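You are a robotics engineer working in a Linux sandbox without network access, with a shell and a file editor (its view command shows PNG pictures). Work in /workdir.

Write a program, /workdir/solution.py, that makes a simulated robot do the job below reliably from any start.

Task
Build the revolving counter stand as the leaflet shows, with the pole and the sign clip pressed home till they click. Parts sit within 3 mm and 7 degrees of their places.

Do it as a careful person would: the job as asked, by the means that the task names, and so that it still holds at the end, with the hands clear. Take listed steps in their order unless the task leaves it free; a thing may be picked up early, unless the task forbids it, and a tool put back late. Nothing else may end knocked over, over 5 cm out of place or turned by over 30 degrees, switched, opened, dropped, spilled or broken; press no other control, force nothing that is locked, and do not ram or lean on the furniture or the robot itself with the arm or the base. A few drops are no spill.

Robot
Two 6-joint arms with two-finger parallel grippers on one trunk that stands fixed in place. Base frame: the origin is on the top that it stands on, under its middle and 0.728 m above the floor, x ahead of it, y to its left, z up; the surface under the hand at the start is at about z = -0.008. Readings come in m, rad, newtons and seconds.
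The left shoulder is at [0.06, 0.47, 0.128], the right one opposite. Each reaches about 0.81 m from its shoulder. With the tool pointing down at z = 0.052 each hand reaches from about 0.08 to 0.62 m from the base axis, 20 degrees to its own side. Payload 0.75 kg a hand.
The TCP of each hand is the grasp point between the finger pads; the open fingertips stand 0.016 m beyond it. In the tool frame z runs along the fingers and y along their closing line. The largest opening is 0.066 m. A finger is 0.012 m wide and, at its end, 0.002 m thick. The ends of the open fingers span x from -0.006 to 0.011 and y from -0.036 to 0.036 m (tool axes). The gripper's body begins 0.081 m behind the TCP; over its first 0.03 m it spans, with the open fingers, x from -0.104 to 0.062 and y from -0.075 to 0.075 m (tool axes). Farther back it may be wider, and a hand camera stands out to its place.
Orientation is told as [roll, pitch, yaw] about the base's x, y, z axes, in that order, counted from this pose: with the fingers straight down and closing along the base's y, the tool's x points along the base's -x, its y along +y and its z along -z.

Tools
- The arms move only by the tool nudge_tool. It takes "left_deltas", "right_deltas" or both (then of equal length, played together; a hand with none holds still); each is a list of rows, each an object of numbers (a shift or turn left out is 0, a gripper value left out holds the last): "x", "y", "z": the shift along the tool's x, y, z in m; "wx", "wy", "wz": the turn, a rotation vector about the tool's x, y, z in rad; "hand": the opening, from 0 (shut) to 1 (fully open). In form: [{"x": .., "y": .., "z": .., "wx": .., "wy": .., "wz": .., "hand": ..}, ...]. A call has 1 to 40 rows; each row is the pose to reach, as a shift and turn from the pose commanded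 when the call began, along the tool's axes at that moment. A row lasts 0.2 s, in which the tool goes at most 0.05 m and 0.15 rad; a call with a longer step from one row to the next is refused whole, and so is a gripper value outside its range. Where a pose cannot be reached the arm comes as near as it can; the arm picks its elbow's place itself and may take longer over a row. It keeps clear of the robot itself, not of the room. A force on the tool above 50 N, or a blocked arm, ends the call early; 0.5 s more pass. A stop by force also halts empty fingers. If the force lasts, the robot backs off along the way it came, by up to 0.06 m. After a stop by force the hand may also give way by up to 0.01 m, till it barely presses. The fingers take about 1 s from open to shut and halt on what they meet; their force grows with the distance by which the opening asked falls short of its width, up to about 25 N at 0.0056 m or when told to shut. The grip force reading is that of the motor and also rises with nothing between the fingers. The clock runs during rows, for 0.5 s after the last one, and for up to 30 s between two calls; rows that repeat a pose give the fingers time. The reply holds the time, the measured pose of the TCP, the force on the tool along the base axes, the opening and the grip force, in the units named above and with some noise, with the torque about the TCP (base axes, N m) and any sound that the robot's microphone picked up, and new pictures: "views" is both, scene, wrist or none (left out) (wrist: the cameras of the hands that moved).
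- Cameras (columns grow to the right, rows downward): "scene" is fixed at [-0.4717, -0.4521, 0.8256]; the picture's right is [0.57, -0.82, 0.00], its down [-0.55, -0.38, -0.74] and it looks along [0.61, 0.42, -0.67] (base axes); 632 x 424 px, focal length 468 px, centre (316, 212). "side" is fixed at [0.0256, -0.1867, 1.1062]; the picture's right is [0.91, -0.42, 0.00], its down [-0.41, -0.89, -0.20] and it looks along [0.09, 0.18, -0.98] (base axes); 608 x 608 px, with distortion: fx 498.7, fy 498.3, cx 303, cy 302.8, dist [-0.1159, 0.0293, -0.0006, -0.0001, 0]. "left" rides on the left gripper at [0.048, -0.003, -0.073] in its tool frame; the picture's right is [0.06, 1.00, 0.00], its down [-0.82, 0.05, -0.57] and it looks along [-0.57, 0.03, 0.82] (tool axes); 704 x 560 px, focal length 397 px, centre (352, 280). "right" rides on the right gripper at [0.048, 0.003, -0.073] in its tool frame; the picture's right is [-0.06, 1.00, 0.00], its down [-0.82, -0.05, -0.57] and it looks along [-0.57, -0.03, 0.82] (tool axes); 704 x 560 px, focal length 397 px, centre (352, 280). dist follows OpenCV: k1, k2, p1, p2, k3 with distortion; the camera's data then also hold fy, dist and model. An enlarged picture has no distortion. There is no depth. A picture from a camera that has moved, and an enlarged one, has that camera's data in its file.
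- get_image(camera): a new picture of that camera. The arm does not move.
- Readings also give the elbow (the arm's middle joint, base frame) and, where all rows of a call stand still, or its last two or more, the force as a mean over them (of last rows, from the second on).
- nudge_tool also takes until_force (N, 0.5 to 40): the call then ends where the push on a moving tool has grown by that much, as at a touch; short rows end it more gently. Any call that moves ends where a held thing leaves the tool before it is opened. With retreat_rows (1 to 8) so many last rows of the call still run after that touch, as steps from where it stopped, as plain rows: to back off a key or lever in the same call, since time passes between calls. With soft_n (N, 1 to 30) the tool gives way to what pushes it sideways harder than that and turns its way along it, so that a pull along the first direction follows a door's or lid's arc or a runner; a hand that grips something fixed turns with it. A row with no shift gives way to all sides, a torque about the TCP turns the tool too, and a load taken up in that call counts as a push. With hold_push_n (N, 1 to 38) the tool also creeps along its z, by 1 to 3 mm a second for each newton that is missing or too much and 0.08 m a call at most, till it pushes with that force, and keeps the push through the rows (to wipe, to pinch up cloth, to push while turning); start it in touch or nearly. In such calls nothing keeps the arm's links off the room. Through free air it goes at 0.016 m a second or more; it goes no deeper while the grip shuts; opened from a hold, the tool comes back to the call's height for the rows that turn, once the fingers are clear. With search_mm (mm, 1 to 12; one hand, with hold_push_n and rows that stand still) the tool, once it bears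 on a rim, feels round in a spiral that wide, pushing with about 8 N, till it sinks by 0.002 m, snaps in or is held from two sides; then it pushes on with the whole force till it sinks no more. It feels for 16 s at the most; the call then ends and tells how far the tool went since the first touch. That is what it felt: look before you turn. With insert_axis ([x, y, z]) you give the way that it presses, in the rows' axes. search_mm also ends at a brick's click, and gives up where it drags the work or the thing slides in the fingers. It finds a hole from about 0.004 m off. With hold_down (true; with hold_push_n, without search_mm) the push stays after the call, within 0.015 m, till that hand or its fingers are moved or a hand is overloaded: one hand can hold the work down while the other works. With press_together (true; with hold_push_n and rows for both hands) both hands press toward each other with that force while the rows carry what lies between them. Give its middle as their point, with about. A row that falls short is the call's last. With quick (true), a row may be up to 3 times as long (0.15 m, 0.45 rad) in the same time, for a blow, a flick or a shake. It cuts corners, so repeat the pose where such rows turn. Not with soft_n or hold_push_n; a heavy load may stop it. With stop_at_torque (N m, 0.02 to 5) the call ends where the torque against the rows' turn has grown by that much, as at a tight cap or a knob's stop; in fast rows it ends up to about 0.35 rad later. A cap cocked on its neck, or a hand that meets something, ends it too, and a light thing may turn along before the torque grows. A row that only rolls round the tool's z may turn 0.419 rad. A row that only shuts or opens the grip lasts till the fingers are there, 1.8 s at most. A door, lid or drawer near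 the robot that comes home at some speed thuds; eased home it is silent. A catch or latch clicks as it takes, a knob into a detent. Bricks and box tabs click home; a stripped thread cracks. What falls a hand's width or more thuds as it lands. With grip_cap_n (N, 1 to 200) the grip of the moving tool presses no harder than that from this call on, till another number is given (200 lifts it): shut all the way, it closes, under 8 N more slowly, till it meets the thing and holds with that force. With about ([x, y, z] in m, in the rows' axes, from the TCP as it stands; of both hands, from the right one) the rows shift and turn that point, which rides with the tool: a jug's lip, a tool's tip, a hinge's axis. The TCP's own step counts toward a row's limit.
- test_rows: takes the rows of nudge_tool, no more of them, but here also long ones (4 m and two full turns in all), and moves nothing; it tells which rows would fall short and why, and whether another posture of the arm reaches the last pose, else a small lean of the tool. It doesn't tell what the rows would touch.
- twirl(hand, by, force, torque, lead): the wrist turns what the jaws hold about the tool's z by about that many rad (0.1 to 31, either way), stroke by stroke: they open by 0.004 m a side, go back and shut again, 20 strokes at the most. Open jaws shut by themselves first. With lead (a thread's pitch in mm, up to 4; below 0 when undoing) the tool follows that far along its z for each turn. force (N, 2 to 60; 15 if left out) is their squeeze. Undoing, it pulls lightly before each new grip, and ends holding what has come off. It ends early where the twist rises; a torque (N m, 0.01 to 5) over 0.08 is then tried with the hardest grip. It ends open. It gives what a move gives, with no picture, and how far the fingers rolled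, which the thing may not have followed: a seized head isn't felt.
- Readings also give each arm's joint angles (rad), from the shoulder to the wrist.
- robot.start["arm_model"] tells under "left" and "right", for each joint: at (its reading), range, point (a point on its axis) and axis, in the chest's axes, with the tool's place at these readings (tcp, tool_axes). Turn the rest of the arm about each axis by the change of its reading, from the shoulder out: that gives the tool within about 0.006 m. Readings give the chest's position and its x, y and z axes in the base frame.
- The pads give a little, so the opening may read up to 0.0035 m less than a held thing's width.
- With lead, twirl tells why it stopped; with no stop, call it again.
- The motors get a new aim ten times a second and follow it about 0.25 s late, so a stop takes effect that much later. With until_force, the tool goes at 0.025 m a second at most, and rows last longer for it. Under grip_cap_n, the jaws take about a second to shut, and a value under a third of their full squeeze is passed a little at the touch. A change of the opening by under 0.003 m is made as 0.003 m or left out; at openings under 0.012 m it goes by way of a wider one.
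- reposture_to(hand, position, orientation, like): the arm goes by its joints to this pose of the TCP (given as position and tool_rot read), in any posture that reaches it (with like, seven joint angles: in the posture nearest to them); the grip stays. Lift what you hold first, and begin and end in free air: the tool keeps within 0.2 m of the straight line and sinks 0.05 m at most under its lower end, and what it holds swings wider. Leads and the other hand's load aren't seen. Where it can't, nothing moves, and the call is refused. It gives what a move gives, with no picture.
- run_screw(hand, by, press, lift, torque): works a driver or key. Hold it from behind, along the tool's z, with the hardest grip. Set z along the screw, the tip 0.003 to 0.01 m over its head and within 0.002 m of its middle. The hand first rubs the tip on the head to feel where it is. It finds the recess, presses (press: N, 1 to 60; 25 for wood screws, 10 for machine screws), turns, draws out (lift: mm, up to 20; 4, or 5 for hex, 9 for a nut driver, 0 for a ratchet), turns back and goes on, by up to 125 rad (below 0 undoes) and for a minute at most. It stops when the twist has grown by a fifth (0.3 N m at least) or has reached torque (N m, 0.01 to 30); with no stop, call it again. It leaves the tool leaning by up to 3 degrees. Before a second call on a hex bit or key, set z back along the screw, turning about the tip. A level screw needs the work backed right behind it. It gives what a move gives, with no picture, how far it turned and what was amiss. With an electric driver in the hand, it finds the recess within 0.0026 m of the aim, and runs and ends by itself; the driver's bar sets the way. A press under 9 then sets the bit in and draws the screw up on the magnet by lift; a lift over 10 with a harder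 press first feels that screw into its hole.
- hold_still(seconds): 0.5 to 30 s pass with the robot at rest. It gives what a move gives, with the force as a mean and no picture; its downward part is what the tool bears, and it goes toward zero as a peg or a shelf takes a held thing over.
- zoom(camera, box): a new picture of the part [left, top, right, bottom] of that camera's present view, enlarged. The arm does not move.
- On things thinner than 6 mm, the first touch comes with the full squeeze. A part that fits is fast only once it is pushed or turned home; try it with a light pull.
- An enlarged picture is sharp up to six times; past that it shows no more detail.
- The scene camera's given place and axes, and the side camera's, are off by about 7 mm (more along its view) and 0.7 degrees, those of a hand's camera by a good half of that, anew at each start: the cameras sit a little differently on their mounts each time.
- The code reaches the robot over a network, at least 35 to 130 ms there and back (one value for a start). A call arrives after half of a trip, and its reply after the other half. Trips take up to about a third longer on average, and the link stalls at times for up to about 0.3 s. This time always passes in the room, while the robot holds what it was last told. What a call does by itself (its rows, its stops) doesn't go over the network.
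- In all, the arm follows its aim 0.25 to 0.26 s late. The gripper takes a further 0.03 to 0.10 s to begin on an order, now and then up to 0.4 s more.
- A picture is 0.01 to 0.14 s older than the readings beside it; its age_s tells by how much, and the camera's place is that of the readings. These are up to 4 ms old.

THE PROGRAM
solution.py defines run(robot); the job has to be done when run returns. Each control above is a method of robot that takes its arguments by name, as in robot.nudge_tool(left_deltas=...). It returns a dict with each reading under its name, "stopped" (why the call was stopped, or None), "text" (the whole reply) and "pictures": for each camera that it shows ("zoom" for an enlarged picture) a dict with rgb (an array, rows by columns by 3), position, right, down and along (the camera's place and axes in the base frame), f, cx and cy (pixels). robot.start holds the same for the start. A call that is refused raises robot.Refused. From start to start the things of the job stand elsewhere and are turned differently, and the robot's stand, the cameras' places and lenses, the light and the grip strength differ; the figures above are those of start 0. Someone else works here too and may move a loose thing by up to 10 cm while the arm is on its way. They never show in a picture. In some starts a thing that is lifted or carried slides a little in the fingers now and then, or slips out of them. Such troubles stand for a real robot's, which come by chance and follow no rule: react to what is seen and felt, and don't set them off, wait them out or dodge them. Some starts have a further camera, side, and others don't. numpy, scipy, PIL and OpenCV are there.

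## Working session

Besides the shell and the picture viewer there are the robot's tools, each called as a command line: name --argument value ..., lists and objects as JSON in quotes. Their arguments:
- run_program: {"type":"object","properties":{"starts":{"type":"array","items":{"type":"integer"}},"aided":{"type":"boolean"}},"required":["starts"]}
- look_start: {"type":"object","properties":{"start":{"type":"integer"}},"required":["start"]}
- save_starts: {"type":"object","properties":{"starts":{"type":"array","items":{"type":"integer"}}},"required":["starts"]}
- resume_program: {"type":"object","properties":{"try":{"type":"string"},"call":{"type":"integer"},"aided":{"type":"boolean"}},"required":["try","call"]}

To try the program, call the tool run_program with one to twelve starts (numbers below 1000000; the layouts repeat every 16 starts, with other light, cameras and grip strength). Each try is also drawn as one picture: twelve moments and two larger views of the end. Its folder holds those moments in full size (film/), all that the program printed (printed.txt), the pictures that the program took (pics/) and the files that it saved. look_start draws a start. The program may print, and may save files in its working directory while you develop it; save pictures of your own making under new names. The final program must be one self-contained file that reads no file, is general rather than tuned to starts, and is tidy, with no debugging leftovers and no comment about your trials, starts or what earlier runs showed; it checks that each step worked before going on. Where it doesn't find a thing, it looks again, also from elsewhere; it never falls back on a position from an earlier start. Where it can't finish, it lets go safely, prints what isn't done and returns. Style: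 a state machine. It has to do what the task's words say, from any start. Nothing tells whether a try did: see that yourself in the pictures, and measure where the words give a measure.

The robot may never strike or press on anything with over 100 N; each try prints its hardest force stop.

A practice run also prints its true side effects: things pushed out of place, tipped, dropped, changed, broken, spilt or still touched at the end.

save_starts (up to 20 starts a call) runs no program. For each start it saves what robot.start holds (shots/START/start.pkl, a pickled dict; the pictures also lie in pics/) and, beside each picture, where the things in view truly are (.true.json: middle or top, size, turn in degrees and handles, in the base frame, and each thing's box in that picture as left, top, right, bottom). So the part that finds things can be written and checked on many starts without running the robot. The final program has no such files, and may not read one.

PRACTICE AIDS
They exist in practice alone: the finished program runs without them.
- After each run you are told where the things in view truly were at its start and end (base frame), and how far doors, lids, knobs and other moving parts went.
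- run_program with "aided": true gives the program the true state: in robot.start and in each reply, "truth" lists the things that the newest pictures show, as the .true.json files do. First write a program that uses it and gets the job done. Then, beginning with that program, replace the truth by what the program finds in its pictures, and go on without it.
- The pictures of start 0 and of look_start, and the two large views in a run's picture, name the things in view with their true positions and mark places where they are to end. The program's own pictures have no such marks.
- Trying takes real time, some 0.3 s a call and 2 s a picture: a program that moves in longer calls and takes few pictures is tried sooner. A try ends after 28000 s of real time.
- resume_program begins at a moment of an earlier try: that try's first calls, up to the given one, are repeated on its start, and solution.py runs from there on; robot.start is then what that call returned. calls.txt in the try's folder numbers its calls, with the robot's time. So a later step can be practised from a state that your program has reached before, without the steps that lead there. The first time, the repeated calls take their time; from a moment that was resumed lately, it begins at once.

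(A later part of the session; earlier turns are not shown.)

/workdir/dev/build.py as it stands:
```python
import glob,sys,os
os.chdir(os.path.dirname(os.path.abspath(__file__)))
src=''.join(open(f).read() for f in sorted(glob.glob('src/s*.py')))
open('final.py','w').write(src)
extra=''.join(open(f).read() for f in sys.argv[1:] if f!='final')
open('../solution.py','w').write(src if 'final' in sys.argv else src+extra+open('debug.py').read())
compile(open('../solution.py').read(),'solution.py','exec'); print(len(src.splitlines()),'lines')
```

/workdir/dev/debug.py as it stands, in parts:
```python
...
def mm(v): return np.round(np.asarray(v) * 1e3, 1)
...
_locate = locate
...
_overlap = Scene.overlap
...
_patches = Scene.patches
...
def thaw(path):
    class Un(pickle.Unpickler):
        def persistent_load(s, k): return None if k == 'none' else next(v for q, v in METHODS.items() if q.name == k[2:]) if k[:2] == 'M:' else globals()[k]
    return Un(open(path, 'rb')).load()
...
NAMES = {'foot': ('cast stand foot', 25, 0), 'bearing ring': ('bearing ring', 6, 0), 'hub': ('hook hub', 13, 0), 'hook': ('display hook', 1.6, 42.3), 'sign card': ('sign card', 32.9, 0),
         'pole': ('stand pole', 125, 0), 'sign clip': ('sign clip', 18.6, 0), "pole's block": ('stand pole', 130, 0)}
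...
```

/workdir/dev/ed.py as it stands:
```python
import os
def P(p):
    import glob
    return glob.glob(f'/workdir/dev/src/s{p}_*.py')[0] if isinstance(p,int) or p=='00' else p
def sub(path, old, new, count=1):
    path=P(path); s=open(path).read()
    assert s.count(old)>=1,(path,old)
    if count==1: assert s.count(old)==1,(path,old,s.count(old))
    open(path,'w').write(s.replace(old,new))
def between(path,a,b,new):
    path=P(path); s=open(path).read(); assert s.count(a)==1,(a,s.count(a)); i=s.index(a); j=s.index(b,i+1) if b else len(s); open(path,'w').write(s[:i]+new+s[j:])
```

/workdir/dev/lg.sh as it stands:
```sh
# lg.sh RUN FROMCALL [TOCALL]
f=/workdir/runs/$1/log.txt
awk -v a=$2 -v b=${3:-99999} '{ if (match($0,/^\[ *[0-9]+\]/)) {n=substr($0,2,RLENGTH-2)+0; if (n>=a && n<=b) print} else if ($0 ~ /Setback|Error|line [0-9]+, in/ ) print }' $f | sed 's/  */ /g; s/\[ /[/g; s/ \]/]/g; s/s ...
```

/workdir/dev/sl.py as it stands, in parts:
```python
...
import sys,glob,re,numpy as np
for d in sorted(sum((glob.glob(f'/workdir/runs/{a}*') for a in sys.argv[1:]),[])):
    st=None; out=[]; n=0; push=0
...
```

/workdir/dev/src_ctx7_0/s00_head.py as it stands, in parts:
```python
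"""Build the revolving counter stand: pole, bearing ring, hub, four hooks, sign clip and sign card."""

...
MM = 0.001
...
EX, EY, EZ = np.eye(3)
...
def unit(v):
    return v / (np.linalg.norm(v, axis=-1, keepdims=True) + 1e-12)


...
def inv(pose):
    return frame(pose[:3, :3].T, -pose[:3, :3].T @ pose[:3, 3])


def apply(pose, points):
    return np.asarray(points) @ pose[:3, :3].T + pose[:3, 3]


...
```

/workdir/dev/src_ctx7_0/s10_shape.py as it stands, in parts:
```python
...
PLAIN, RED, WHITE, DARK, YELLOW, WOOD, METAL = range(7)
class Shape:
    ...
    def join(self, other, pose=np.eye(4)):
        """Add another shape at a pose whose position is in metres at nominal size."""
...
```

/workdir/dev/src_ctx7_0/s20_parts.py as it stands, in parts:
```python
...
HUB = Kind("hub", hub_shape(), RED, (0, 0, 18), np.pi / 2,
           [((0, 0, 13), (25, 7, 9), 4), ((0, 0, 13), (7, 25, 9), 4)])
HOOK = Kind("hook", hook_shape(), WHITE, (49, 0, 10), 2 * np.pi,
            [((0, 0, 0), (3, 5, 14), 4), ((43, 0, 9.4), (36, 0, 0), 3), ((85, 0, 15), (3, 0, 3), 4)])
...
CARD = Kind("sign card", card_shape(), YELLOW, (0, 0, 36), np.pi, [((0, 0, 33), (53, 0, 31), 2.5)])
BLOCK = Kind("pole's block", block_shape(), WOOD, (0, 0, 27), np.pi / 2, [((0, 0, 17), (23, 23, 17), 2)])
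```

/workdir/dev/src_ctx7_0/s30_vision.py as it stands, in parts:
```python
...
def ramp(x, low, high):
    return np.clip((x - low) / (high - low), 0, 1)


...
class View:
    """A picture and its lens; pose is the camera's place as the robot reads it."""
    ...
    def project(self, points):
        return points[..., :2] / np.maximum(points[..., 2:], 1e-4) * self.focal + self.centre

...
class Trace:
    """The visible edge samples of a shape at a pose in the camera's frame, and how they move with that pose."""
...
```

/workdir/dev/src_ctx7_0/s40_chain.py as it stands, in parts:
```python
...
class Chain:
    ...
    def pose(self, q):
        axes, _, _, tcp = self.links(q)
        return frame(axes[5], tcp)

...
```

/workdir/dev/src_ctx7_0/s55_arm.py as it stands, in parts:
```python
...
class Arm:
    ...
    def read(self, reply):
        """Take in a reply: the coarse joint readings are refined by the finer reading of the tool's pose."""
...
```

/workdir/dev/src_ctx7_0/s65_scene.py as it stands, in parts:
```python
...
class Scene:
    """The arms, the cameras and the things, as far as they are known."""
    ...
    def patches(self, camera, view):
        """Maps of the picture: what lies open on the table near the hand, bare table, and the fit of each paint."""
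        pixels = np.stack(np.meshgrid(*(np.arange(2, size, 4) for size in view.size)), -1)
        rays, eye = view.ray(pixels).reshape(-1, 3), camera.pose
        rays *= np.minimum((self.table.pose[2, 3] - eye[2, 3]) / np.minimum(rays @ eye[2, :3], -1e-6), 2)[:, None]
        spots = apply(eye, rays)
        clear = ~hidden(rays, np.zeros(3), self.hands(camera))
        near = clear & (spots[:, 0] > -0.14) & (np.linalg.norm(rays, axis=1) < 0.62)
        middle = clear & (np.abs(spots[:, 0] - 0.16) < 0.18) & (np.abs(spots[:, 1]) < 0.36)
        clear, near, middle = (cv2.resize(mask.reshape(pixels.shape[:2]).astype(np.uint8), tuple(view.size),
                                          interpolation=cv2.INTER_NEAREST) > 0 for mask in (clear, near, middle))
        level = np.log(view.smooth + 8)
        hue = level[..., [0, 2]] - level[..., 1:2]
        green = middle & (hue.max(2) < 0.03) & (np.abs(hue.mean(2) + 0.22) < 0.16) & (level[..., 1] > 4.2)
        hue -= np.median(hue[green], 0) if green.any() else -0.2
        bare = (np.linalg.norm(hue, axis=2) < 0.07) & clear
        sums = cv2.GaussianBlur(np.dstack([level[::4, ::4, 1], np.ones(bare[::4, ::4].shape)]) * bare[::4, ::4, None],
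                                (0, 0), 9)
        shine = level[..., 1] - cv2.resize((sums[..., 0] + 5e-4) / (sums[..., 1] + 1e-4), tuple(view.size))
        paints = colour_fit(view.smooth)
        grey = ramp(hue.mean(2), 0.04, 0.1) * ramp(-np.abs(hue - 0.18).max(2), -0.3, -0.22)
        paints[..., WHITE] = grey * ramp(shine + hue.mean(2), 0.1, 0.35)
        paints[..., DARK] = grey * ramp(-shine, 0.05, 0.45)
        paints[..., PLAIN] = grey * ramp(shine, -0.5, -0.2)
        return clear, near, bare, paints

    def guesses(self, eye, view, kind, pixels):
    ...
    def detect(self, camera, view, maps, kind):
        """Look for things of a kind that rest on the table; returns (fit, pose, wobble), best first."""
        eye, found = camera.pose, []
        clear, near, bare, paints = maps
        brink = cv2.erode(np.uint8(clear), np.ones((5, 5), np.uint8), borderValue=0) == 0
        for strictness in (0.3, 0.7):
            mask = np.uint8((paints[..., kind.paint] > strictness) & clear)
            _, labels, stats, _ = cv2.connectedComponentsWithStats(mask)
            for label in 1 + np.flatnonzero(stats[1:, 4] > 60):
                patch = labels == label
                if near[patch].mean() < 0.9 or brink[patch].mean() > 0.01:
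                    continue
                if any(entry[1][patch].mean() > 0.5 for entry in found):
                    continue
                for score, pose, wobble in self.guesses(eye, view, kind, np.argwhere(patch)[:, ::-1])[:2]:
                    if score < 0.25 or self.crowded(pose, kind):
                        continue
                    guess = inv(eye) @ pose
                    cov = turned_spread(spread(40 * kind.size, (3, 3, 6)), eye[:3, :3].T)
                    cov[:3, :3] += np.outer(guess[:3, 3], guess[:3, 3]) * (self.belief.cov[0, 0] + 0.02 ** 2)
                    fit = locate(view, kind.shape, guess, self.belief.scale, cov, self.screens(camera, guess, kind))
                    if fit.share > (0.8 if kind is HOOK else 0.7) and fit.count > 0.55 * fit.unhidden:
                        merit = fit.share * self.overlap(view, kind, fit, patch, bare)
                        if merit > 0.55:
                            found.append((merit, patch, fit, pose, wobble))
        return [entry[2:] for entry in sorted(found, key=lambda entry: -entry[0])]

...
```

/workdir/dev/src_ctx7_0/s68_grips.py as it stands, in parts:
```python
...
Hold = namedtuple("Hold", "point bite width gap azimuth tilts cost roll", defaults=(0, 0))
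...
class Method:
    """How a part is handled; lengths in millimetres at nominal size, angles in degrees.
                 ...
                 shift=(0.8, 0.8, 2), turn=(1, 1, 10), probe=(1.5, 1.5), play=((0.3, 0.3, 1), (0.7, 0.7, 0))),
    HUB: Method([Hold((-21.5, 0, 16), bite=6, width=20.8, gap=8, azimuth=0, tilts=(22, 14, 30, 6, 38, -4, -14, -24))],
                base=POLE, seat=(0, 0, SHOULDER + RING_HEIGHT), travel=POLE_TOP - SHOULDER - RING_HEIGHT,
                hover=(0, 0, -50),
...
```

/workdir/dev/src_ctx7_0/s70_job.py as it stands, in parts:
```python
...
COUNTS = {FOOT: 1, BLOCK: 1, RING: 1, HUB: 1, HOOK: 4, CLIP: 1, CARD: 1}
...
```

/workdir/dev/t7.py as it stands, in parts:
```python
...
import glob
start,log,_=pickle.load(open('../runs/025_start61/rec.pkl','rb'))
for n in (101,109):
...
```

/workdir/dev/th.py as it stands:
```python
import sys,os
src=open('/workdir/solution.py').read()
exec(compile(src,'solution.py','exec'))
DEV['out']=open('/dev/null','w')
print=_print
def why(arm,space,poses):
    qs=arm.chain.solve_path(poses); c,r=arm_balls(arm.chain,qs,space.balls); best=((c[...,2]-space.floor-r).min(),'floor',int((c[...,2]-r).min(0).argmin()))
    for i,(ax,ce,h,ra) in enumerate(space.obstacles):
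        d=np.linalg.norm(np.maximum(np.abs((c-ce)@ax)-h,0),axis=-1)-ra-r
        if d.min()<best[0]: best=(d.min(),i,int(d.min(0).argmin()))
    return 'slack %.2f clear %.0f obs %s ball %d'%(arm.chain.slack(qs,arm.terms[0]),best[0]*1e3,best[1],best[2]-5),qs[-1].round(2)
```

```bash
cd /workdir/dev && cat > end.py <<'EOF'
"""end.py RUN..: last truth: card against clip, and the program's own estimate"""
exec(open('th.py').read())
import glob
for d in sorted(sum((glob.glob(f'/workdir/runs/{a}*') for a in sys.argv[1:]),[])):
    start,log,_=pickle.load(open(d+'/rec.pkl','rb')); T={}
    for n,k,r in log:
        for e in r.get('truth') or []: T[e['name']]=e
    try: job=thaw(sorted(glob.glob(d+'/job*.pkl'))[-1])
    except Exception as e: print(d,e); continue
    if len(job.fitted)<9: continue
    card=job.fitted[-1]; o=np.subtract(T['sign card']['centre'],T['sign clip']['centre']) if T else np.zeros(3); ax=card.parent.pose[:3,:3]
    print(d[-11:],'true',mm(o@ax)[:2],'est',mm(apply(card.local,EZ*0.033))[:2],'foot',mm(card.local[:2,3]))
print(T['sign card'])
EOF
python3 end.py 023 024 025; bash lg.sh 025_start63 335 360 | cut -c1-150
```

```text
/023_start1 true [-0.5  1.3] est [-0.8  0.8] foot [-0.8 -0.1]
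/023_start3 true [-0.1  0.9] est [-1.1  0.9] foot [-1.2 -0.1]
023_start36 true [0.  0.3] est [0.3 0.9] foot [ 0.4 -0.1]
023_start37 true [-1.1 -0.2] est [-1.4 -0.5] foot [-1.4 -0.1]
023_start44 true [-0.5  1. ] est [-0.1  1.1] foot [0. 0.]
023_start46 true [-0.2 -2.1] est [ 0.3 -1.6] foot [0.2 0.3]
023_start47 true [ 0.7 -1.7] est [ 0.7 -1.5] foot [0.6 0.2]
024_start45 true [ 0.4 -0.7] est [ 0.1 -1.9] foot [-0.   0.3]
024_start48 true [-0.   0.2] est [ 0.3 -0.4] foot [ 0.3 -0.1]
024_start49 true [ 1.4 -1.2] est [ 1.4 -1.6] foot [1.2 0.2]
024_start50 true [0.4 1.6] est [0.2 0.9] foot [0.3 0.1]
024_start51 true [-1.  -0.3] est [-0.   0.2] foot [-0.2 -0.3]
024_start52 true [-1.2  0.8] est [-0.4  0.9] foot [-0.4  0.1]
024_start53 true [0.6 1.4] est [0.4 1.4] foot [0.5 0. ]
024_start54 true [ 0.7 -2.1] est [ 0.2 -1.9] foot [0.2 0.3]
024_start55 true [-0.5  1.2] est [-1.2  0.7] foot [-1.1  0.2]
024_start56 true [-0.6 -1.1] est [-0.1 -0.6] foot [-0.2 -0. ]
024_start58 true [ 1.2 -0.6] est [ 0.8 -1.3] foot [0.8 0.2]
024_start59 true [ 0.6 -1.7] est [-0.3 -1.4] foot [-0.4  0.2]
025_start39 true [ 0.6 -1.6] est [ 0.3 -1.5] foot [0.4 0.3]
025_start41 true [ 0.8 -1.8] est [ 0.1 -1. ] foot [-0. -0.]
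025_start57 true [1.5 1.7] est [1.1 1.2] foot [ 1.1 -0.1]
025_start60 true [0.1 0. ] est [ 0.  -0.7] foot [ 0.  -0.1]
025_start61 true [-0.3  1.2] est [-0.7  1.5] foot [-0.7 -0.2]
025_start62 true [ 0.4 -1.7] est [-0.2 -1.7] foot [-0.   0.3]
025_start63 true [-1.9 -0.4] est [-1.  -0.1] foot [-1.1 -0.3]
025_start64 true [ 0.3 -0.6] est [ 0.7 -1.5] foot [0.8 0.2]
025_start65 true [ 0.2 -0.5] est [-0.1 -0.6] foot [-0.1 -0.1]
025_start66 true [-0.7 -0.9] est [-0.  -1.8] foot [0.  0.3]
025_start67 true [0.8 1.2] est [1.  1.1] foot [1. 0.]
025_start68 true [-0.5 -1.8] est [-0.6 -1.7] foot [-0.6  0.2]
{'name': 'sign card', 'centre': [0.18, 0.031, 0.316], 'size': [0.114, 0.002, 0.069], 'yaw': -109.0, 'tilt': 4, 'foot_top_z': [0.282, 0.351]}
[335] glide miss [-1.3 0.5 0.9] [0.2 -0.1 -0.] F [0.6 3.5 -9.9]
[336] v109 r sign card 0.88 n 79 sur 0.7 moved [0.5 -0.1 -0.3] [-0.1 0.2 0.1] off [4.6 2.7 2.1]
[336] == carry sign card
[338] v110 r sign card 0.82 n 79 sur 1.0 moved [0.1 0.1 0.2] [-0.1 0.2 -0.1] off [-0.7 4.3 0.2]
[341] v111 r sign clip 0.93 n 62 sur 1.0 moved [0.2 0.2 -0.] [-0.1 0. -0.2] off [-2.2 0.2 0.1]
[341] v112 l sign clip 0.85 n 188 sur 1.3 moved [-0.2 0.2 -0.6] [-0.1 0.1 -0.1] off [-2.3 0.4 0.3]
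[341] v112 l hub 0.88 n 63 sur 0.4 moved [0. 0.1 0.] [-0. 0. -0.] off [-1.9 0.7 0.7]
[341] v111 r sign card 0.86 n 68 sur 1.2 moved [1.8 -0.1 0.2] [0. 0.7 0.] off [-0.6 3.7 -0.9]
[341] v112 l sign card 0.79 n 80 sur 2.7 moved [-1.1 -2.7 0.8] [-0.1 0.1 0.3] off [-1.4 1.8 0.9]
[341] TRIAL sign card 1 of 2 [0.8 0.83] max 0.83
[342] glide miss [-0.2 1. 0.8] [0.5 -0.4 0.] F [1.1 16.5 7.9]
[342] == enter sign card
[344] v113 r sign clip 0.88 n 100 sur 1.4 moved [-0.5 -0.2 -0.4] [-0. -0.1 -0.2] off [-2.1 0.7 0.5]
[344] v114 l sign clip 0.86 n 188 sur 1.0 moved [-0. 0.2 -0.2] [-0. 0.1 -0.1] off [-2. 0.8 0.6]
[344] v114 l hub 0.92 n 48 sur 1.1 moved [-0.2 0. 0.1] [-0. 0. -0.] off [-1.5 0.9 1.]
[344] v113 r sign card 0.83 n 65 sur 0.5 moved [0.2 -0. 0.1] [-0. -0. 0.] off [-1.6 1.4 0.8]
[344] v114 l sign card 0.68 n 194 sur 0.6 moved [0. -0.1 0.2] [-0. 0.1 0.1] off [-1.6 1.2 0.8]
[347] settle 3 from [0.2 1.6 -3.2] to [0. 0.5 -1.2] [0.5 -0.4 -0.2]
[348] nudge to [0. 0.6 1.5] [0.8 -0.5 -0.3] h 13.9 F [1. 10. 7.]
[349] nudge to [0.4 0.3 0.7] [1. -0.5 -0.4] h 9.2 F [0. 10. 8.]
[350] nudge to [0.7 0.6 1.1] [0.3 -0.7 -0.3] h 5.0 F [2. 17. 7.]
[350] == lower sign card
[351] nudge to [0.8 0.9 -0.3] [0.4 -0.5 -0.2] h 1.3 F [2. 5. 3.]
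[352] nudge to [-0.1 1. -1.2] [-0.2 0.1 -0.2] h 0.9 F [3. 15. 8.]
[353] v115 r sign card 0.79 n 60 sur 0.5 moved [0. 0. -0.1] [-0. 0. -0.] off [-1.7 1.5 0.3]
[353] == release sign card
[355] fingers 26.6 -> 26.4
[356] glide miss [-0.6 0.9 0.8] [-0. 0.2 0.] F [1.8 1.2 -7.7]
[356] == check sign card
[358] v116 r sign clip 0.85 n 119 sur 1.3 moved [0.7 0.1 -0.1] [0.3 0.1 0.2] off [-2.2 0.4 0.5]
[358] v117 l sign clip 0.85 n 126 sur 0.7 moved [0.1 -0. -0.1] [0.2 -0. 0.2] off [-2.1 0.7 0.5]
[358] v117 l hub 0.89 n 51 sur 0.6 moved [-0.2 0. 0.1] [0. 0. 0.] off [-1.4 0.8 1.]
[358] v116 r sign card 0.88 n 147 sur 2.2 moved [-2.1 -0.5 1.7] [-0.2 -0.3 -0.6] off [-0.8 4.8 -0.2]
[358] v117 l sign card 0.77 n 202 sur 2.8 moved [-1.5 -0.8 -0.4] [-0.5 -0.3 -0.4] off [-2. 1.6 0.6]
[358] == finish sign card
[360] PRINT The stand is built.
[360] scale 1.0305 +- 0.0012 table -3.9
[360] left offsets [-0.2 -0.1 -0.3 0.4 0.6 3.1] flex [0. 1.3 0.8 -5.1 -6.8 0.] learned [8. -2.4 3. 3.6 4.5 4.1] [-1.1 -2. -3.4 -2.7 -2.4 -3.2]
[360] right offsets [1.3 1.1 -1.2 -2.9 -0. 1.3] flex [0. -0.8 0.2 -2.6 -0.8 0.] learned [-0.7 -3.2 -0.2 -0.7 -2.1 -1.5] [1.1 -1.9 0.4 1.3 4.7 1.3]
[360] foot [168.2 70.7 -3.7] yaw 0.0 tilt [0. -0.1] off [-1.8 0.7 1.]
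[360] hook [189.5 64. 231.6] yaw -18.5 tilt [1.6 0.2] off [-2.1 -1.7 0.1]
[360] hook [162. 50.2 231.5] yaw -108.4 tilt [0.4 0.1] off [-1.8 -0.1 1.3]
[360] hook [148. 77.8 231.1] yaw 162.8 tilt [0. 0.3] off [-1.7 -1.3 2.7]
[360] hook [175.2 91.9 231.4] yaw 72.5 tilt [-0.1 2.] off [-3.7 1.5 1.7]
[360] sign clip [167.9 70.7 258.3] yaw 72.6 tilt [0.3 -0.1] off [-2. 0.7 0.5]
[360] sign card [168. 69.6 282.7] yaw 73.2 tilt [0. 0.1] off [-2. 1.6 0.6]
[360] bearing ring [168.4 70.8 191.8] yaw 60.0 tilt [0.2 -0.4] off [-1.6 0.7 1.]
[360] hub [168.5 70.8 204.6] yaw -108.3 tilt [-0. 0.4] off [-1.5 0.9 1.]
[360] pole's block [215.2 250.8 -2.2] yaw 4.7 tilt [-0.2 0.] off [44.8 180.9 -12.2]
[360] pole [168.2 70.7 16.6] yaw -15.0 tilt [-0. 0.] off [-1.9 0.7 1.4]
[360] leaflet off [0.9 1.5] dyaw 0.3 dwidth -18.1
[360] real 532 s, cpu 59 s
```

```bash
cd /workdir/dev && python3 - <<'EOF'
from ed import *
sub(68, '''    HUB: Method([Hold((-21.5, 0, 16), bite=6, width=20.8, gap=8, azimuth=0, tilts=(22, 14, 30, 6, 38, -4, -14, -24))],
''','''    HUB: Method([Hold((-21.5, 0, 16), bite=6, width=20.8, gap=8, azimuth=0, tilts=(22, 30, 14, 38)),
                 Hold((-25.5, 0, 19.5), bite=6, width=20.8, gap=8, azimuth=0, tilts=(6, -4, -14, -22), cost=3)],
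''')
sub(65, '''                    if fit.share > (0.8 if kind is HOOK else 0.7) and fit.count > 0.55 * fit.unhidden:
''','''                    edge_on = kind is CARD and abs(unit(fit.pose[:3, 3]) @ fit.pose[:3, 1]) < 0.2
                    if fit.share > (0.8 if kind is HOOK else 0.7) and fit.count > 0.55 * fit.unhidden and not edge_on:
''')
EOF
python3 build.py
cat > stock.py <<'EOF'
"""stock.py RUN..: in each scan picture, detect every kind afresh; count true and false finds"""
exec(open('th.py').read())
import glob
def one(d):
    start,log,_=pickle.load(open(d+'/rec.pkl','rb'))
    job=thaw(sorted(glob.glob(d+'/job*.pkl'))[0]); sc=job.scene; sc.things=[]; sc.holders={}
    T=[e for n,k,r in log[:27] for e in r.get('truth') or []]; good={k:0 for k in COUNTS}; bad=[]
    for a in sc.arms: a.read(start)
    for i,(n,k,r) in enumerate(log[:27]):
        if 'left_position' in r:
            for a in sc.arms: a.read(r)
        if n=='get_image':
            cam=sc.arms[k['camera']=='right'].camera; p=r['pictures'][k['camera']]; view=View({**p,'rgb':cv2.imread(d+'/'+p['rgb'])[...,::-1].copy()})
            maps=_patches(sc,cam,view)
            for kind in COUNTS:
                for fit,pose,w in sc.detect(cam,view,maps,kind):
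                    name,z,x=NAMES[kind.name]; c=apply(cam.pose@fit.pose,np.array([x,0,0 if kind is BLOCK else z])*MM)
                    e=min(np.linalg.norm((c-e['centre'])[:2]) for e in T if e['name']==name)
                    if e<0.025: good[kind]+=1
                    else: bad.append((i+1,kind.name,round(fit.share,2),view.project(fit.pose[:3,3]).round().tolist()))
    print(d[-11:],' '.join('%s %d'%(k.name.split()[-1],v) for k,v in good.items()),bad,flush=True)
Scene.overlap=_overlap; locate=_locate
for d in sorted(sum((glob.glob(f'/workdir/runs/{a}*') for a in sys.argv[1:]),[])): one(d)
EOF
(OMP_NUM_THREADS=1 python3 stock.py 025 022 > /tmp/s1.txt 2>&1 &  OMP_NUM_THREADS=1 python3 stock.py 024 023 > /tmp/s2.txt 2>&1; wait); cat /tmp/s1.txt /tmp/s2.txt
```

```text
2074 lines
/022_start1 foot 6 block 6 ring 3 hub 4 hook 17 clip 10 card 0 [(24, 'bearing ring', np.float64(0.7), [180.0, 169.0])]
022_start10 foot 6 block 6 ring 4 hub 2 hook 18 clip 10 card 2 []
/022_start3 foot 3 block 4 ring 2 hub 4 hook 31 clip 13 card 3 []
/022_start8 foot 5 block 2 ring 3 hub 2 hook 22 clip 10 card 0 []
025_start39 foot 6 block 6 ring 3 hub 4 hook 22 clip 18 card 0 [(24, 'bearing ring', np.float64(0.75), [226.0, 99.0])]
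025_start41 foot 6 block 4 ring 2 hub 2 hook 7 clip 14 card 0 []
025_start57 foot 6 block 4 ring 2 hub 2 hook 26 clip 12 card 0 []
025_start60 foot 5 block 4 ring 3 hub 4 hook 8 clip 7 card 2 [(20, 'sign clip', np.float64(0.76), [352.0, 334.0]), (20, 'sign clip', np.float64(0.75), [352.0, 334.0]), (26, 'sign clip', np.float64(0.75), [315.0, 208.0])]
025_start61 foot 5 block 4 ring 2 hub 4 hook 15 clip 16 card 2 []
025_start62 foot 5 block 6 ring 3 hub 2 hook 16 clip 6 card 0 [(20, 'sign clip', np.float64(0.74), [350.0, 330.0]), (20, 'sign clip', np.float64(0.74), [351.0, 330.0]), (26, 'sign clip', np.float64(0.72), [320.0, 199.0]), (26, 'sign clip', np.float64(0.72), [320.0, 199.0])]
025_start63 foot 6 block 6 ring 3 hub 8 hook 18 clip 14 card 2 []
025_start64 foot 6 block 4 ring 3 hub 4 hook 22 clip 8 card 0 []
025_start65 foot 6 block 8 ring 3 hub 4 hook 13 clip 12 card 0 []
025_start66 foot 6 block 4 ring 4 hub 2 hook 18 clip 14 card 2 []
025_start67 foot 5 block 4 ring 2 hub 4 hook 31 clip 14 card 4 [(7, "pole's block", np.float64(0.71), [483.0, 266.0])]
025_start68 foot 6 block 6 ring 2 hub 4 hook 20 clip 9 card 0 [(20, 'sign clip', np.float64(0.73), [329.0, 334.0])]
/023_start1 foot 6 block 8 ring 3 hub 4 hook 15 clip 11 card 0 [(24, 'bearing ring', np.float64(0.71), [188.0, 171.0])]
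/023_start3 foot 3 block 4 ring 2 hub 4 hook 28 clip 13 card 2 []
023_start36 foot 6 block 6 ring 2 hub 2 hook 22 clip 10 card 0 []
023_start37 foot 6 block 4 ring 2 hub 4 hook 17 clip 6 card 0 [(20, 'sign clip', np.float64(0.71), [347.0, 329.0]), (26, 'sign clip', np.float64(0.72), [318.0, 201.0]), (26, 'sign clip', np.float64(0.71), [318.0, 201.0])]
023_start44 foot 5 block 4 ring 1 hub 4 hook 19 clip 7 card 2 [(26, 'sign clip', np.float64(0.74), [313.0, 214.0])]
023_start45 foot 6 block 6 ring 2 hub 4 hook 19 clip 16 card 2 []
023_start46 foot 5 block 6 ring 4 hub 2 hook 19 clip 10 card 0 []
023_start47 foot 6 block 6 ring 4 hub 6 hook 18 clip 16 card 2 []
024_start45 foot 6 block 6 ring 2 hub 4 hook 19 clip 16 card 2 []
024_start48 foot 6 block 4 ring 4 hub 4 hook 21 clip 10 card 0 []
024_start49 foot 6 block 6 ring 2 hub 4 hook 17 clip 11 card 0 []
024_start50 foot 6 block 4 ring 4 hub 2 hook 18 clip 15 card 2 []
024_start51 foot 4 block 2 ring 2 hub 4 hook 30 clip 14 card 3 []
024_start52 foot 5 block 6 ring 1 hub 4 hook 20 clip 8 card 0 []
024_start53 foot 6 block 4 ring 3 hub 2 hook 15 clip 8 card 0 [(20, 'sign clip', np.float64(0.7), [341.0, 330.0])]
024_start54 foot 5 block 4 ring 2 hub 2 hook 23 clip 14 card 0 []
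024_start55 foot 6 block 6 ring 3 hub 4 hook 15 clip 16 card 0 [(24, 'bearing ring', np.float64(0.79), [236.0, 100.0])]
024_start56 foot 5 block 2 ring 3 hub 2 hook 22 clip 10 card 0 [(18, 'bearing ring', np.float64(0.73), [231.0, 115.0])]
024_start58 foot 6 block 4 ring 4 hub 2 hook 19 clip 10 card 0 []
024_start59 foot 5 block 4 ring 2 hub 4 hook 22 clip 14 card 0 []
```

```bash
cd /workdir/dev && cat > stock2.py <<'EOF'
exec(open('th.py').read())
import glob
ims=[]
def one(d):
    start,log,_=pickle.load(open(d+'/rec.pkl','rb'))
    job=thaw(sorted(glob.glob(d+'/job*.pkl'))[0]); sc=job.scene; sc.things=[]; sc.holders={}
    T=[e for n,k,r in log[:27] for e in r.get('truth') or [] if e['name']=='sign card'][0]
    for a in sc.arms: a.read(start)
    for i,(n,k,r) in enumerate(log[:16]):
        if 'left_position' in r:
            for a in sc.arms: a.read(r)
        if n=='get_image':
            cam=sc.arms[k['camera']=='right'].camera; p=r['pictures'][k['camera']]; view=View({**p,'rgb':cv2.imread(d+'/'+p['rgb'])[...,::-1].copy()})
            maps=_patches(sc,cam,view); F.clear(); found=sc.detect(cam,view,maps,CARD)
            px=view.project(apply(inv(cam.pose),T['centre'])).astype(int); im=view.rgb[...,::-1].copy(); info=[]
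            for fit,screens in F:
                if np.linalg.norm(view.project(apply(fit.pose,CARD.mark))-px)<50:
                    t=Trace(view,CARD.shape,fit.pose,fit.scale,screens)
                    for u in t.pixels.round().astype(int): im[u[1],u[0]]=(255,0,0)
                    info.append('sh %.2f n %d/%d e %.2f ov %.2f'%(fit.share,fit.count,fit.unhidden,abs(unit(fit.pose[:3, 3]) @ fit.pose[:3, 1]),getattr(fit,'ov',0)))
            print(d[-7:],i+1,len(found),info)
            crop=lambda a: cv2.getRectSubPix(a,(150,200),tuple(map(float,px)))
            ims.append(np.hstack([crop(im),crop(np.uint8(255*maps[3][...,[YELLOW,YELLOW,YELLOW]]))]))
F=[]
def locate(view,shape,guess,scale,cov,screens=()):
    fit=_locate(view,shape,guess,scale,cov,screens); F.append((fit,screens)); return fit
def ov(self,view,kind,fit,*a): fit.ov=_overlap(self,view,kind,fit,*a); return fit.ov
Scene.overlap=ov
for d in sys.argv[1:]: one('/workdir/runs/'+d)
cv2.imwrite('m.png',np.vstack([np.hstack(ims[k:k+5]) for k in range(0,len(ims),5)]))
EOF
python3 stock2.py 025_start67 025_start64 025_start65 024_start49 024_start55
```

```text
start67 7 2 ['sh 0.87 n 176/218 e 0.24 ov 0.73', 'sh 0.88 n 218/218 e 0.21 ov 0.68']
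start67 9 2 ['sh 0.92 n 193/193 e 0.23 ov 0.65', 'sh 0.92 n 193/193 e 0.23 ov 0.65']
start67 11 0 ['sh 0.93 n 172/172 e 0.06 ov 0.00', 'sh 0.95 n 128/172 e 0.03 ov 0.00', 'sh 0.93 n 172/172 e 0.06 ov 0.00', 'sh 0.97 n 135/172 e 0.02 ov 0.00']
start67 13 0 []
start67 15 0 []
start64 7 0 []
start64 9 0 []
start64 11 0 ['sh 0.92 n 128/172 e 0.04 ov 0.00', 'sh 0.89 n 172/172 e 0.12 ov 0.00', 'sh 0.95 n 129/156 e 0.04 ov 0.00', 'sh 0.94 n 135/172 e 0.04 ov 0.00']
start64 13 0 []
start64 15 0 []
start65 7 0 []
start65 9 0 []
start65 11 0 ['sh 0.87 n 172/172 e 0.12 ov 0.00', 'sh 0.82 n 172/172 e 0.12 ov 0.00', 'sh 0.87 n 172/172 e 0.11 ov 0.00', 'sh 0.87 n 172/172 e 0.12 ov 0.00']
start65 13 0 []
start65 15 0 []
start49 7 0 []
start49 9 0 []
start49 11 0 ['sh 0.99 n 80/80 e 0.15 ov 0.00', 'sh 0.96 n 84/84 e 0.15 ov 0.00', 'sh 0.97 n 80/80 e 0.15 ov 0.00', 'sh 0.87 n 172/172 e 0.12 ov 0.00']
start49 13 0 []
start49 15 0 []
start55 7 0 ['sh 0.85 n 193/193 e 0.18 ov 0.00', 'sh 0.85 n 193/193 e 0.18 ov 0.00', 'sh 0.85 n 193/193 e 0.18 ov 0.00', 'sh 0.85 n 193/193 e 0.18 ov 0.00']
start55 9 0 []
start55 11 0 ['sh 0.96 n 133/172 e 0.02 ov 0.00', 'sh 0.95 n 172/172 e 0.04 ov 0.00', 'sh 0.93 n 172/172 e 0.04 ov 0.00', 'sh 0.95 n 172/172 e 0.04 ov 0.00']
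start55 13 0 []
start55 15 0 []
```

View /workdir/dev/m.png

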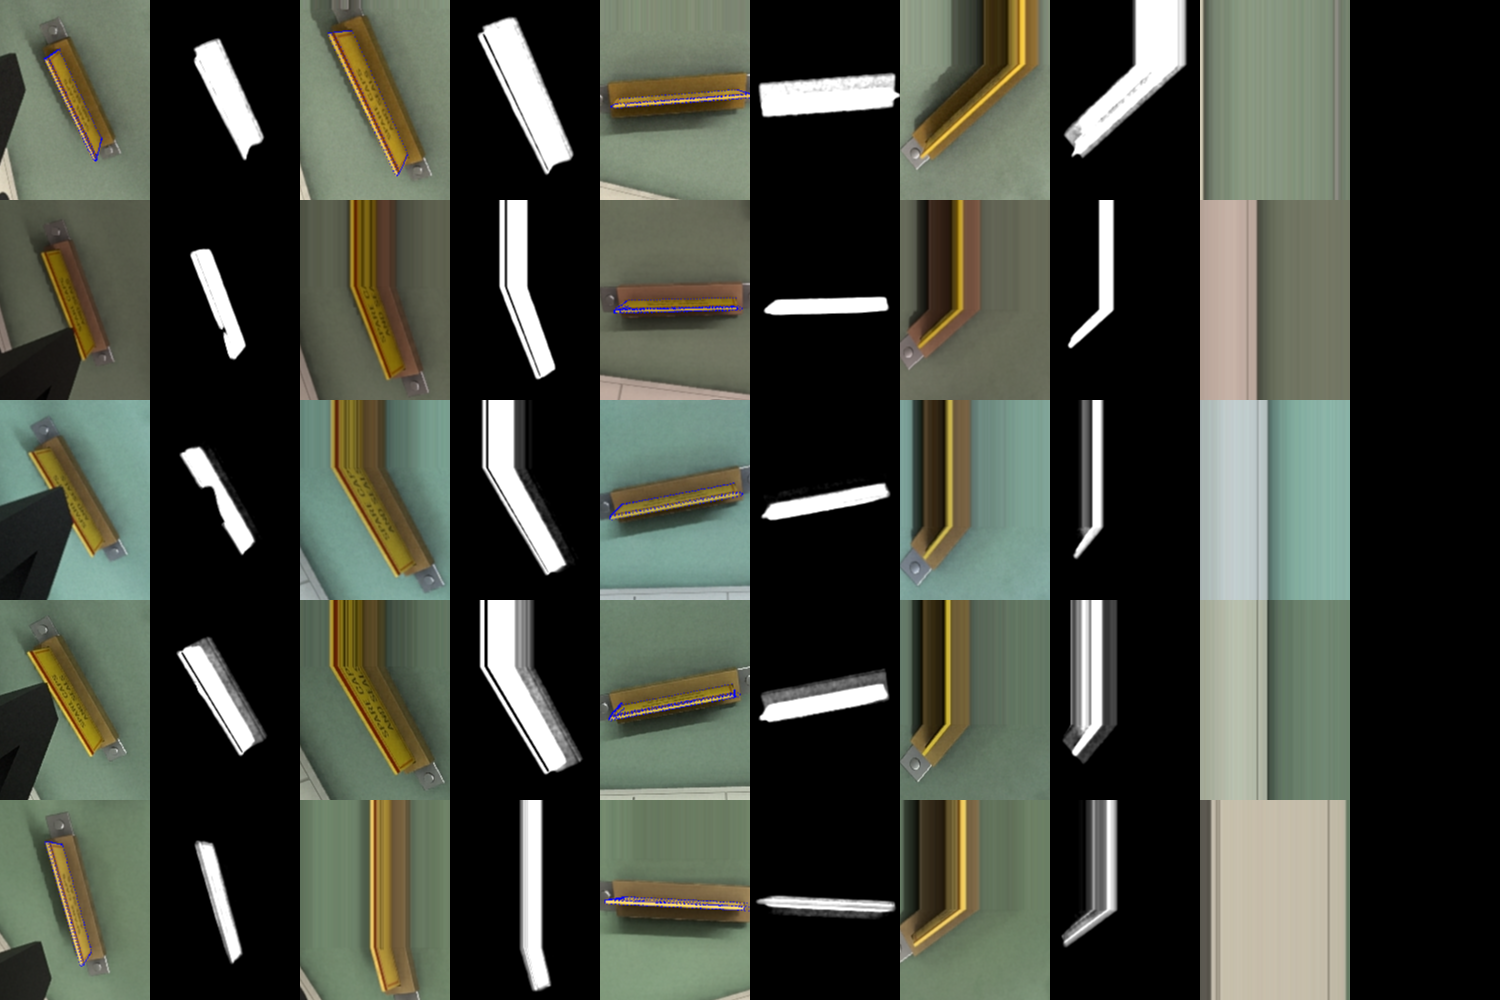

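```bash
cd /workdir/dev && python3 - <<'EOF'
from ed import *
sub(65, '''                    edge_on = kind is CARD and abs(unit(fit.pose[:3, 3]) @ fit.pose[:3, 1]) < 0.2
                    if fit.share > (0.8 if kind is HOOK else 0.7) and fit.count > 0.55 * fit.unhidden and not edge_on:
''','''                    if fit.share > (0.8 if kind is HOOK else 0.7) and fit.count > 0.55 * fit.unhidden:
''')
EOF
python3 build.py; cat > stock3.py <<'EOF'
exec(open('th.py').read())
import glob
ims=[]
def one(d):
    start,log,_=pickle.load(open(d+'/rec.pkl','rb'))
    job=thaw(sorted(glob.glob(d+'/job*.pkl'))[0]); sc=job.scene
    T={e['name']:e for n,k,r in log[:27] for e in r.get('truth') or []}; out=''
    for a in sc.arms: a.read(start)
    for i,(n,k,r) in enumerate(log[:12]):
        if 'left_position' in r:
            for a in sc.arms: a.read(r)
        if n=='get_image' and i+1 in (7,11):
            cam=sc.arms[1].camera; p=r['pictures'][k['camera']]; view=View({**p,'rgb':cv2.imread(d+'/'+p['rgb'])[...,::-1].copy()})
            clear,near,bare,paints=_patches(sc,cam,view)
            level=np.log(view.smooth+8); hue=level[...,[0,2]]-level[...,1:2]; t=np.median(hue[bare],0); 
            px=view.project(apply(inv(cam.pose),T['sign card']['centre'])); yy,xx=np.mgrid[:560,:704]; at=np.hypot(xx-px[0],yy-px[1])<90
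            y=-hue[...,1]-0.0*hue[...,0]; w=near&~at&(paints[...,WOOD]>0.5)
            w=cv2.erode(np.uint8(w),np.ones((3,3),np.uint8))>0
            top=lambda m:(hue[m][np.argsort(-y[m])[:150]].mean(0)-t).round(2)
            out+=' | table %s card %s'%(t.round(2),top(at))+(' wood %s'%top(w&(xx>352)) if i==6 else '')
    print(d[-7:],out)
for d in sorted(sum((glob.glob(f'/workdir/runs/{a}*') for a in sys.argv[1:]),[])): one(d)
EOF
python3 stock3.py 024 025; python3 - <<'EOF'
import cv2,numpy as np
L=[('022_start1',24,180,169),('025_start39',24,226,99),('024_start55',24,236,100),('024_start56',18,231,115),('025_start60',20,352,334),('025_start67',7,483,266)]
cv2.imwrite('/workdir/dev/m.png',np.hstack([cv2.resize(cv2.getRectSubPix(cv2.imread(f'/workdir/runs/{d}/c{n:03d}.png'),(110,110),(x,y)),None,fx=2,fy=2) for d,n,x,y in L]))
EOF
```

```text
2073 lines
start45  | table [-0.23 -0.13] card [ 0.47 -0.95] wood [ 0.38 -0.31] | table [-0.24 -0.15] card [ 0.64 -0.86]
start48  | table [-0.18 -0.18] card [ 0.55 -1.2 ] wood [ 0.32 -0.05] | table [-0.18 -0.19] card [ 0.4  -0.97]
start49  | table [-0.17 -0.15] card [ 0.37 -1.45] wood [ 0.32 -0.3 ] | table [-0.18 -0.16] card [ 0.41 -1.27]
start50  | table [-0.18 -0.22] card [ 0.52 -1.44] wood [ 0.33 -0.13] | table [-0.19 -0.23] card [ 0.36 -1.34]
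start51  | table [-0.15 -0.16] card [ 0.42 -1.46] wood [ 0.23 -0.22] | table [-0.15 -0.17] card [ 0.42 -1.25]
start52  | table [-0.17 -0.29] card [ 0.54 -1.05] wood [ 0.38 -0.08] | table [-0.18 -0.3 ] card [ 0.48 -0.86]
start53  | table [-0.11 -0.2 ] card [ 0.4  -1.08] wood [ 0.36 -0.27] | table [-0.12 -0.21] card [ 0.52 -1.08]
start54  | table [-0.04 -0.19] card [ 0.6  -1.31] wood [ 0.29 -0.11] | table [-0.04 -0.2 ] card [ 0.44 -1.21]
start55  | table [-0.16 -0.19] card [ 0.5  -0.72] wood [ 0.26 -0.17] | table [-0.16 -0.2 ] card [ 0.39 -0.74]
start56  | table [-0.09 -0.17] card [ 0.38 -0.93] wood [ 0.34 -0.15] | table [-0.09 -0.18] card [ 0.59 -0.85]
start58  | table [-0.1  -0.02] card [ 0.45 -1.49] wood [ 0.31 -0.06] | table [-0.1  -0.02] card [ 0.28 -1.21]
start59  | table [-0.1  -0.15] card [ 0.62 -1.41] wood [ 0.29 -0.1 ] | table [-0.11 -0.15] card [ 0.48 -1.26]
start39  | table [-0.1  -0.18] card [ 0.55 -0.91] wood [ 0.2  -0.19] | table [-0.11 -0.19] card [ 0.37 -0.93]
start41  | table [-0.12 -0.12] card [ 0.38 -1.81] wood [ 0.37 -0.03] | table [-0.13 -0.12] card [ 0.57 -1.63]
start57  | table [-0.15 -0.11] card [ 0.66 -1.31] wood [ 0.29 -0.26] | table [-0.15 -0.11] card [ 0.46 -1.15]
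start60  | table [-0.14 -0.05] card [ 0.54 -1.34] wood [ 0.24 -0.31] | table [-0.15 -0.06] card [ 0.42 -1.15]
start61  | table [-0.06 -0.09] card [ 0.32 -0.8 ] wood [ 0.23 -0.18] | table [-0.07 -0.09] card [ 0.41 -0.72]
start62  | table [-0.17 -0.08] card [ 0.39 -0.87] wood [ 0.25 -0.18] | table [-0.18 -0.09] card [ 0.34 -0.77]
start63  | table [-0.25 -0.1 ] card [ 0.37 -1.75] wood [ 0.35 -0.22] | table [-0.26 -0.11] card [ 0.52 -1.51]
start64  | table [-0.03 -0.16] card [ 0.26 -1.68] wood [ 0.23 -0.1 ] | table [-0.04 -0.17] card [ 0.35 -1.6 ]
start65  | table [-0.25 -0.06] card [ 0.52 -1.07] wood [ 0.4  -0.23] | table [-0.26 -0.07] card [ 0.46 -1.03]
start66  | table [-0.09 -0.1 ] card [ 0.55 -1.41] wood [ 0.28 -0.27] | table [-0.09 -0.11] card [ 0.39 -1.19]
start67  | table [-0.09 -0.15] card [ 0.52 -1.25] wood [ 0.27 -0.45] | table [-0.1  -0.15] card [ 0.4  -1.34]
start68  | table [-0.14 -0.11] card [ 0.49 -1.28] wood [ 0.26 -0.3 ] | table [-0.15 -0.12] card [ 0.3  -1.15]
```

View /workdir/dev/m.png

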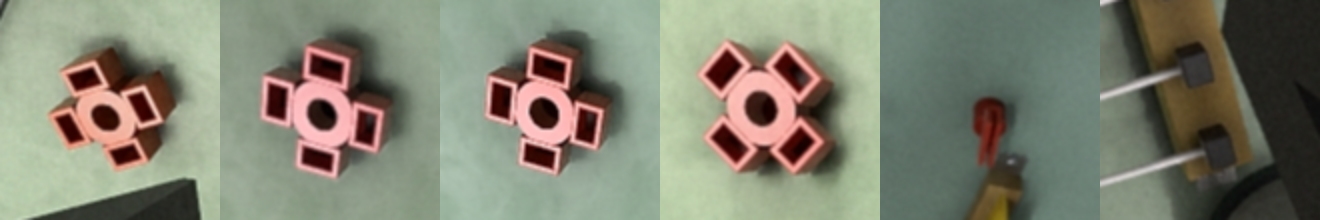

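```bash
cd /workdir/dev && python3 - <<'EOF'
from ed import *
sub(65, '''        paints[..., PLAIN] = grey * ramp(shine, -0.5, -0.2)
''','''        paints[..., PLAIN] = grey * ramp(shine, -0.5, -0.2)
        paints[..., YELLOW] = ramp(-hue[..., 1], 0.3, 0.6) * ramp(hue[..., 0], 0.05, 0.15)
''')
sub(65, "                            found.append((merit, patch, fit, pose, wobble))", "                            fit.pure = np.percentile(paints[..., kind.paint][patch], 80); fit.merit = merit\n                            found.append((merit, patch, fit, pose, wobble))")
sub('stock.py', "if e<0.025: good[kind]+=1", "if e<0.04: good[kind]+=1; ST[kind].append((fit.pure,fit.merit))")
sub('stock.py', "round(fit.share,2),", "'%.2f %.2f %.2f'%(fit.share,fit.pure,fit.merit),")
sub('stock.py', "Scene.overlap=", "ST={k:[] for k in COUNTS}; Scene.overlap=")
open('stock.py','a').write("for k,v in ST.items(): print(k.name,np.percentile(v,[0,2,10,30,50],axis=0).T.round(2).tolist())\n")
EOF
python3 build.py; (OMP_NUM_THREADS=1 python3 stock.py 025 022 > /tmp/s1.txt 2>&1 &  OMP_NUM_THREADS=1 python3 stock.py 024 023 > /tmp/s2.txt 2>&1; wait); cat /tmp/s1.txt /tmp/s2.txt | grep -E -v "card [2-9] \[\]"
```

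```text
2075 lines
/022_start1 foot 6 block 6 ring 3 hub 4 hook 17 clip 10 card 1 [(24, 'bearing ring', '0.70 0.56 0.68', [180.0, 169.0])]
025_start39 foot 6 block 6 ring 3 hub 4 hook 22 clip 18 card 4 [(24, 'bearing ring', '0.75 1.00 0.55', [226.0, 99.0])]
025_start67 foot 5 block 4 ring 2 hub 4 hook 31 clip 14 card 4 [(7, "pole's block", '0.71 1.00 0.69', [483.0, 266.0]), (7, 'sign card', '0.78 0.49 0.74', [434.0, 179.0])]
025_start68 foot 6 block 6 ring 2 hub 4 hook 20 clip 10 card 1 []
foot [[1.0, 1.0, 1.0, 1.0, 1.0], [0.79, 0.79, 0.81, 0.83, 0.85]]
pole's block [[0.96, 0.98, 1.0, 1.0, 1.0], [0.68, 0.69, 0.76, 0.82, 0.84]]
bearing ring [[0.74, 0.79, 0.94, 1.0, 1.0], [0.62, 0.63, 0.69, 0.73, 0.76]]
hub [[1.0, 1.0, 1.0, 1.0, 1.0], [0.74, 0.74, 0.75, 0.78, 0.82]]
hook [[0.92, 0.98, 1.0, 1.0, 1.0], [0.56, 0.81, 0.86, 0.89, 0.9]]
sign clip [[1.0, 1.0, 1.0, 1.0, 1.0], [0.71, 0.72, 0.75, 0.8, 0.82]]
sign card [[0.74, 0.74, 1.0, 1.0, 1.0], [0.56, 0.57, 0.61, 0.73, 0.81]]
/023_start1 foot 6 block 8 ring 3 hub 4 hook 15 clip 11 card 2 [(24, 'bearing ring', '0.71 0.63 0.66', [188.0, 171.0])]
024_start55 foot 6 block 6 ring 3 hub 4 hook 15 clip 16 card 4 [(24, 'bearing ring', '0.79 0.81 0.58', [236.0, 100.0])]
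024_start56 foot 5 block 2 ring 3 hub 2 hook 22 clip 10 card 2 [(18, 'bearing ring', '0.73 0.56 0.73', [231.0, 115.0])]
024_start59 foot 5 block 4 ring 2 hub 4 hook 22 clip 14 card 1 []
foot [[1.0, 1.0, 1.0, 1.0, 1.0], [0.78, 0.79, 0.81, 0.84, 0.85]]
pole's block [[0.98, 1.0, 1.0, 1.0, 1.0], [0.7, 0.73, 0.76, 0.81, 0.85]]
bearing ring [[0.34, 0.38, 0.89, 1.0, 1.0], [0.58, 0.6, 0.66, 0.73, 0.8]]
hub [[1.0, 1.0, 1.0, 1.0, 1.0], [0.71, 0.72, 0.78, 0.81, 0.83]]
hook [[0.73, 0.88, 1.0, 1.0, 1.0], [0.59, 0.82, 0.86, 0.89, 0.9]]
sign clip [[1.0, 1.0, 1.0, 1.0, 1.0], [0.7, 0.72, 0.75, 0.79, 0.81]]
sign card [[0.75, 0.78, 0.99, 1.0, 1.0], [0.56, 0.58, 0.62, 0.82, 0.85]]
```

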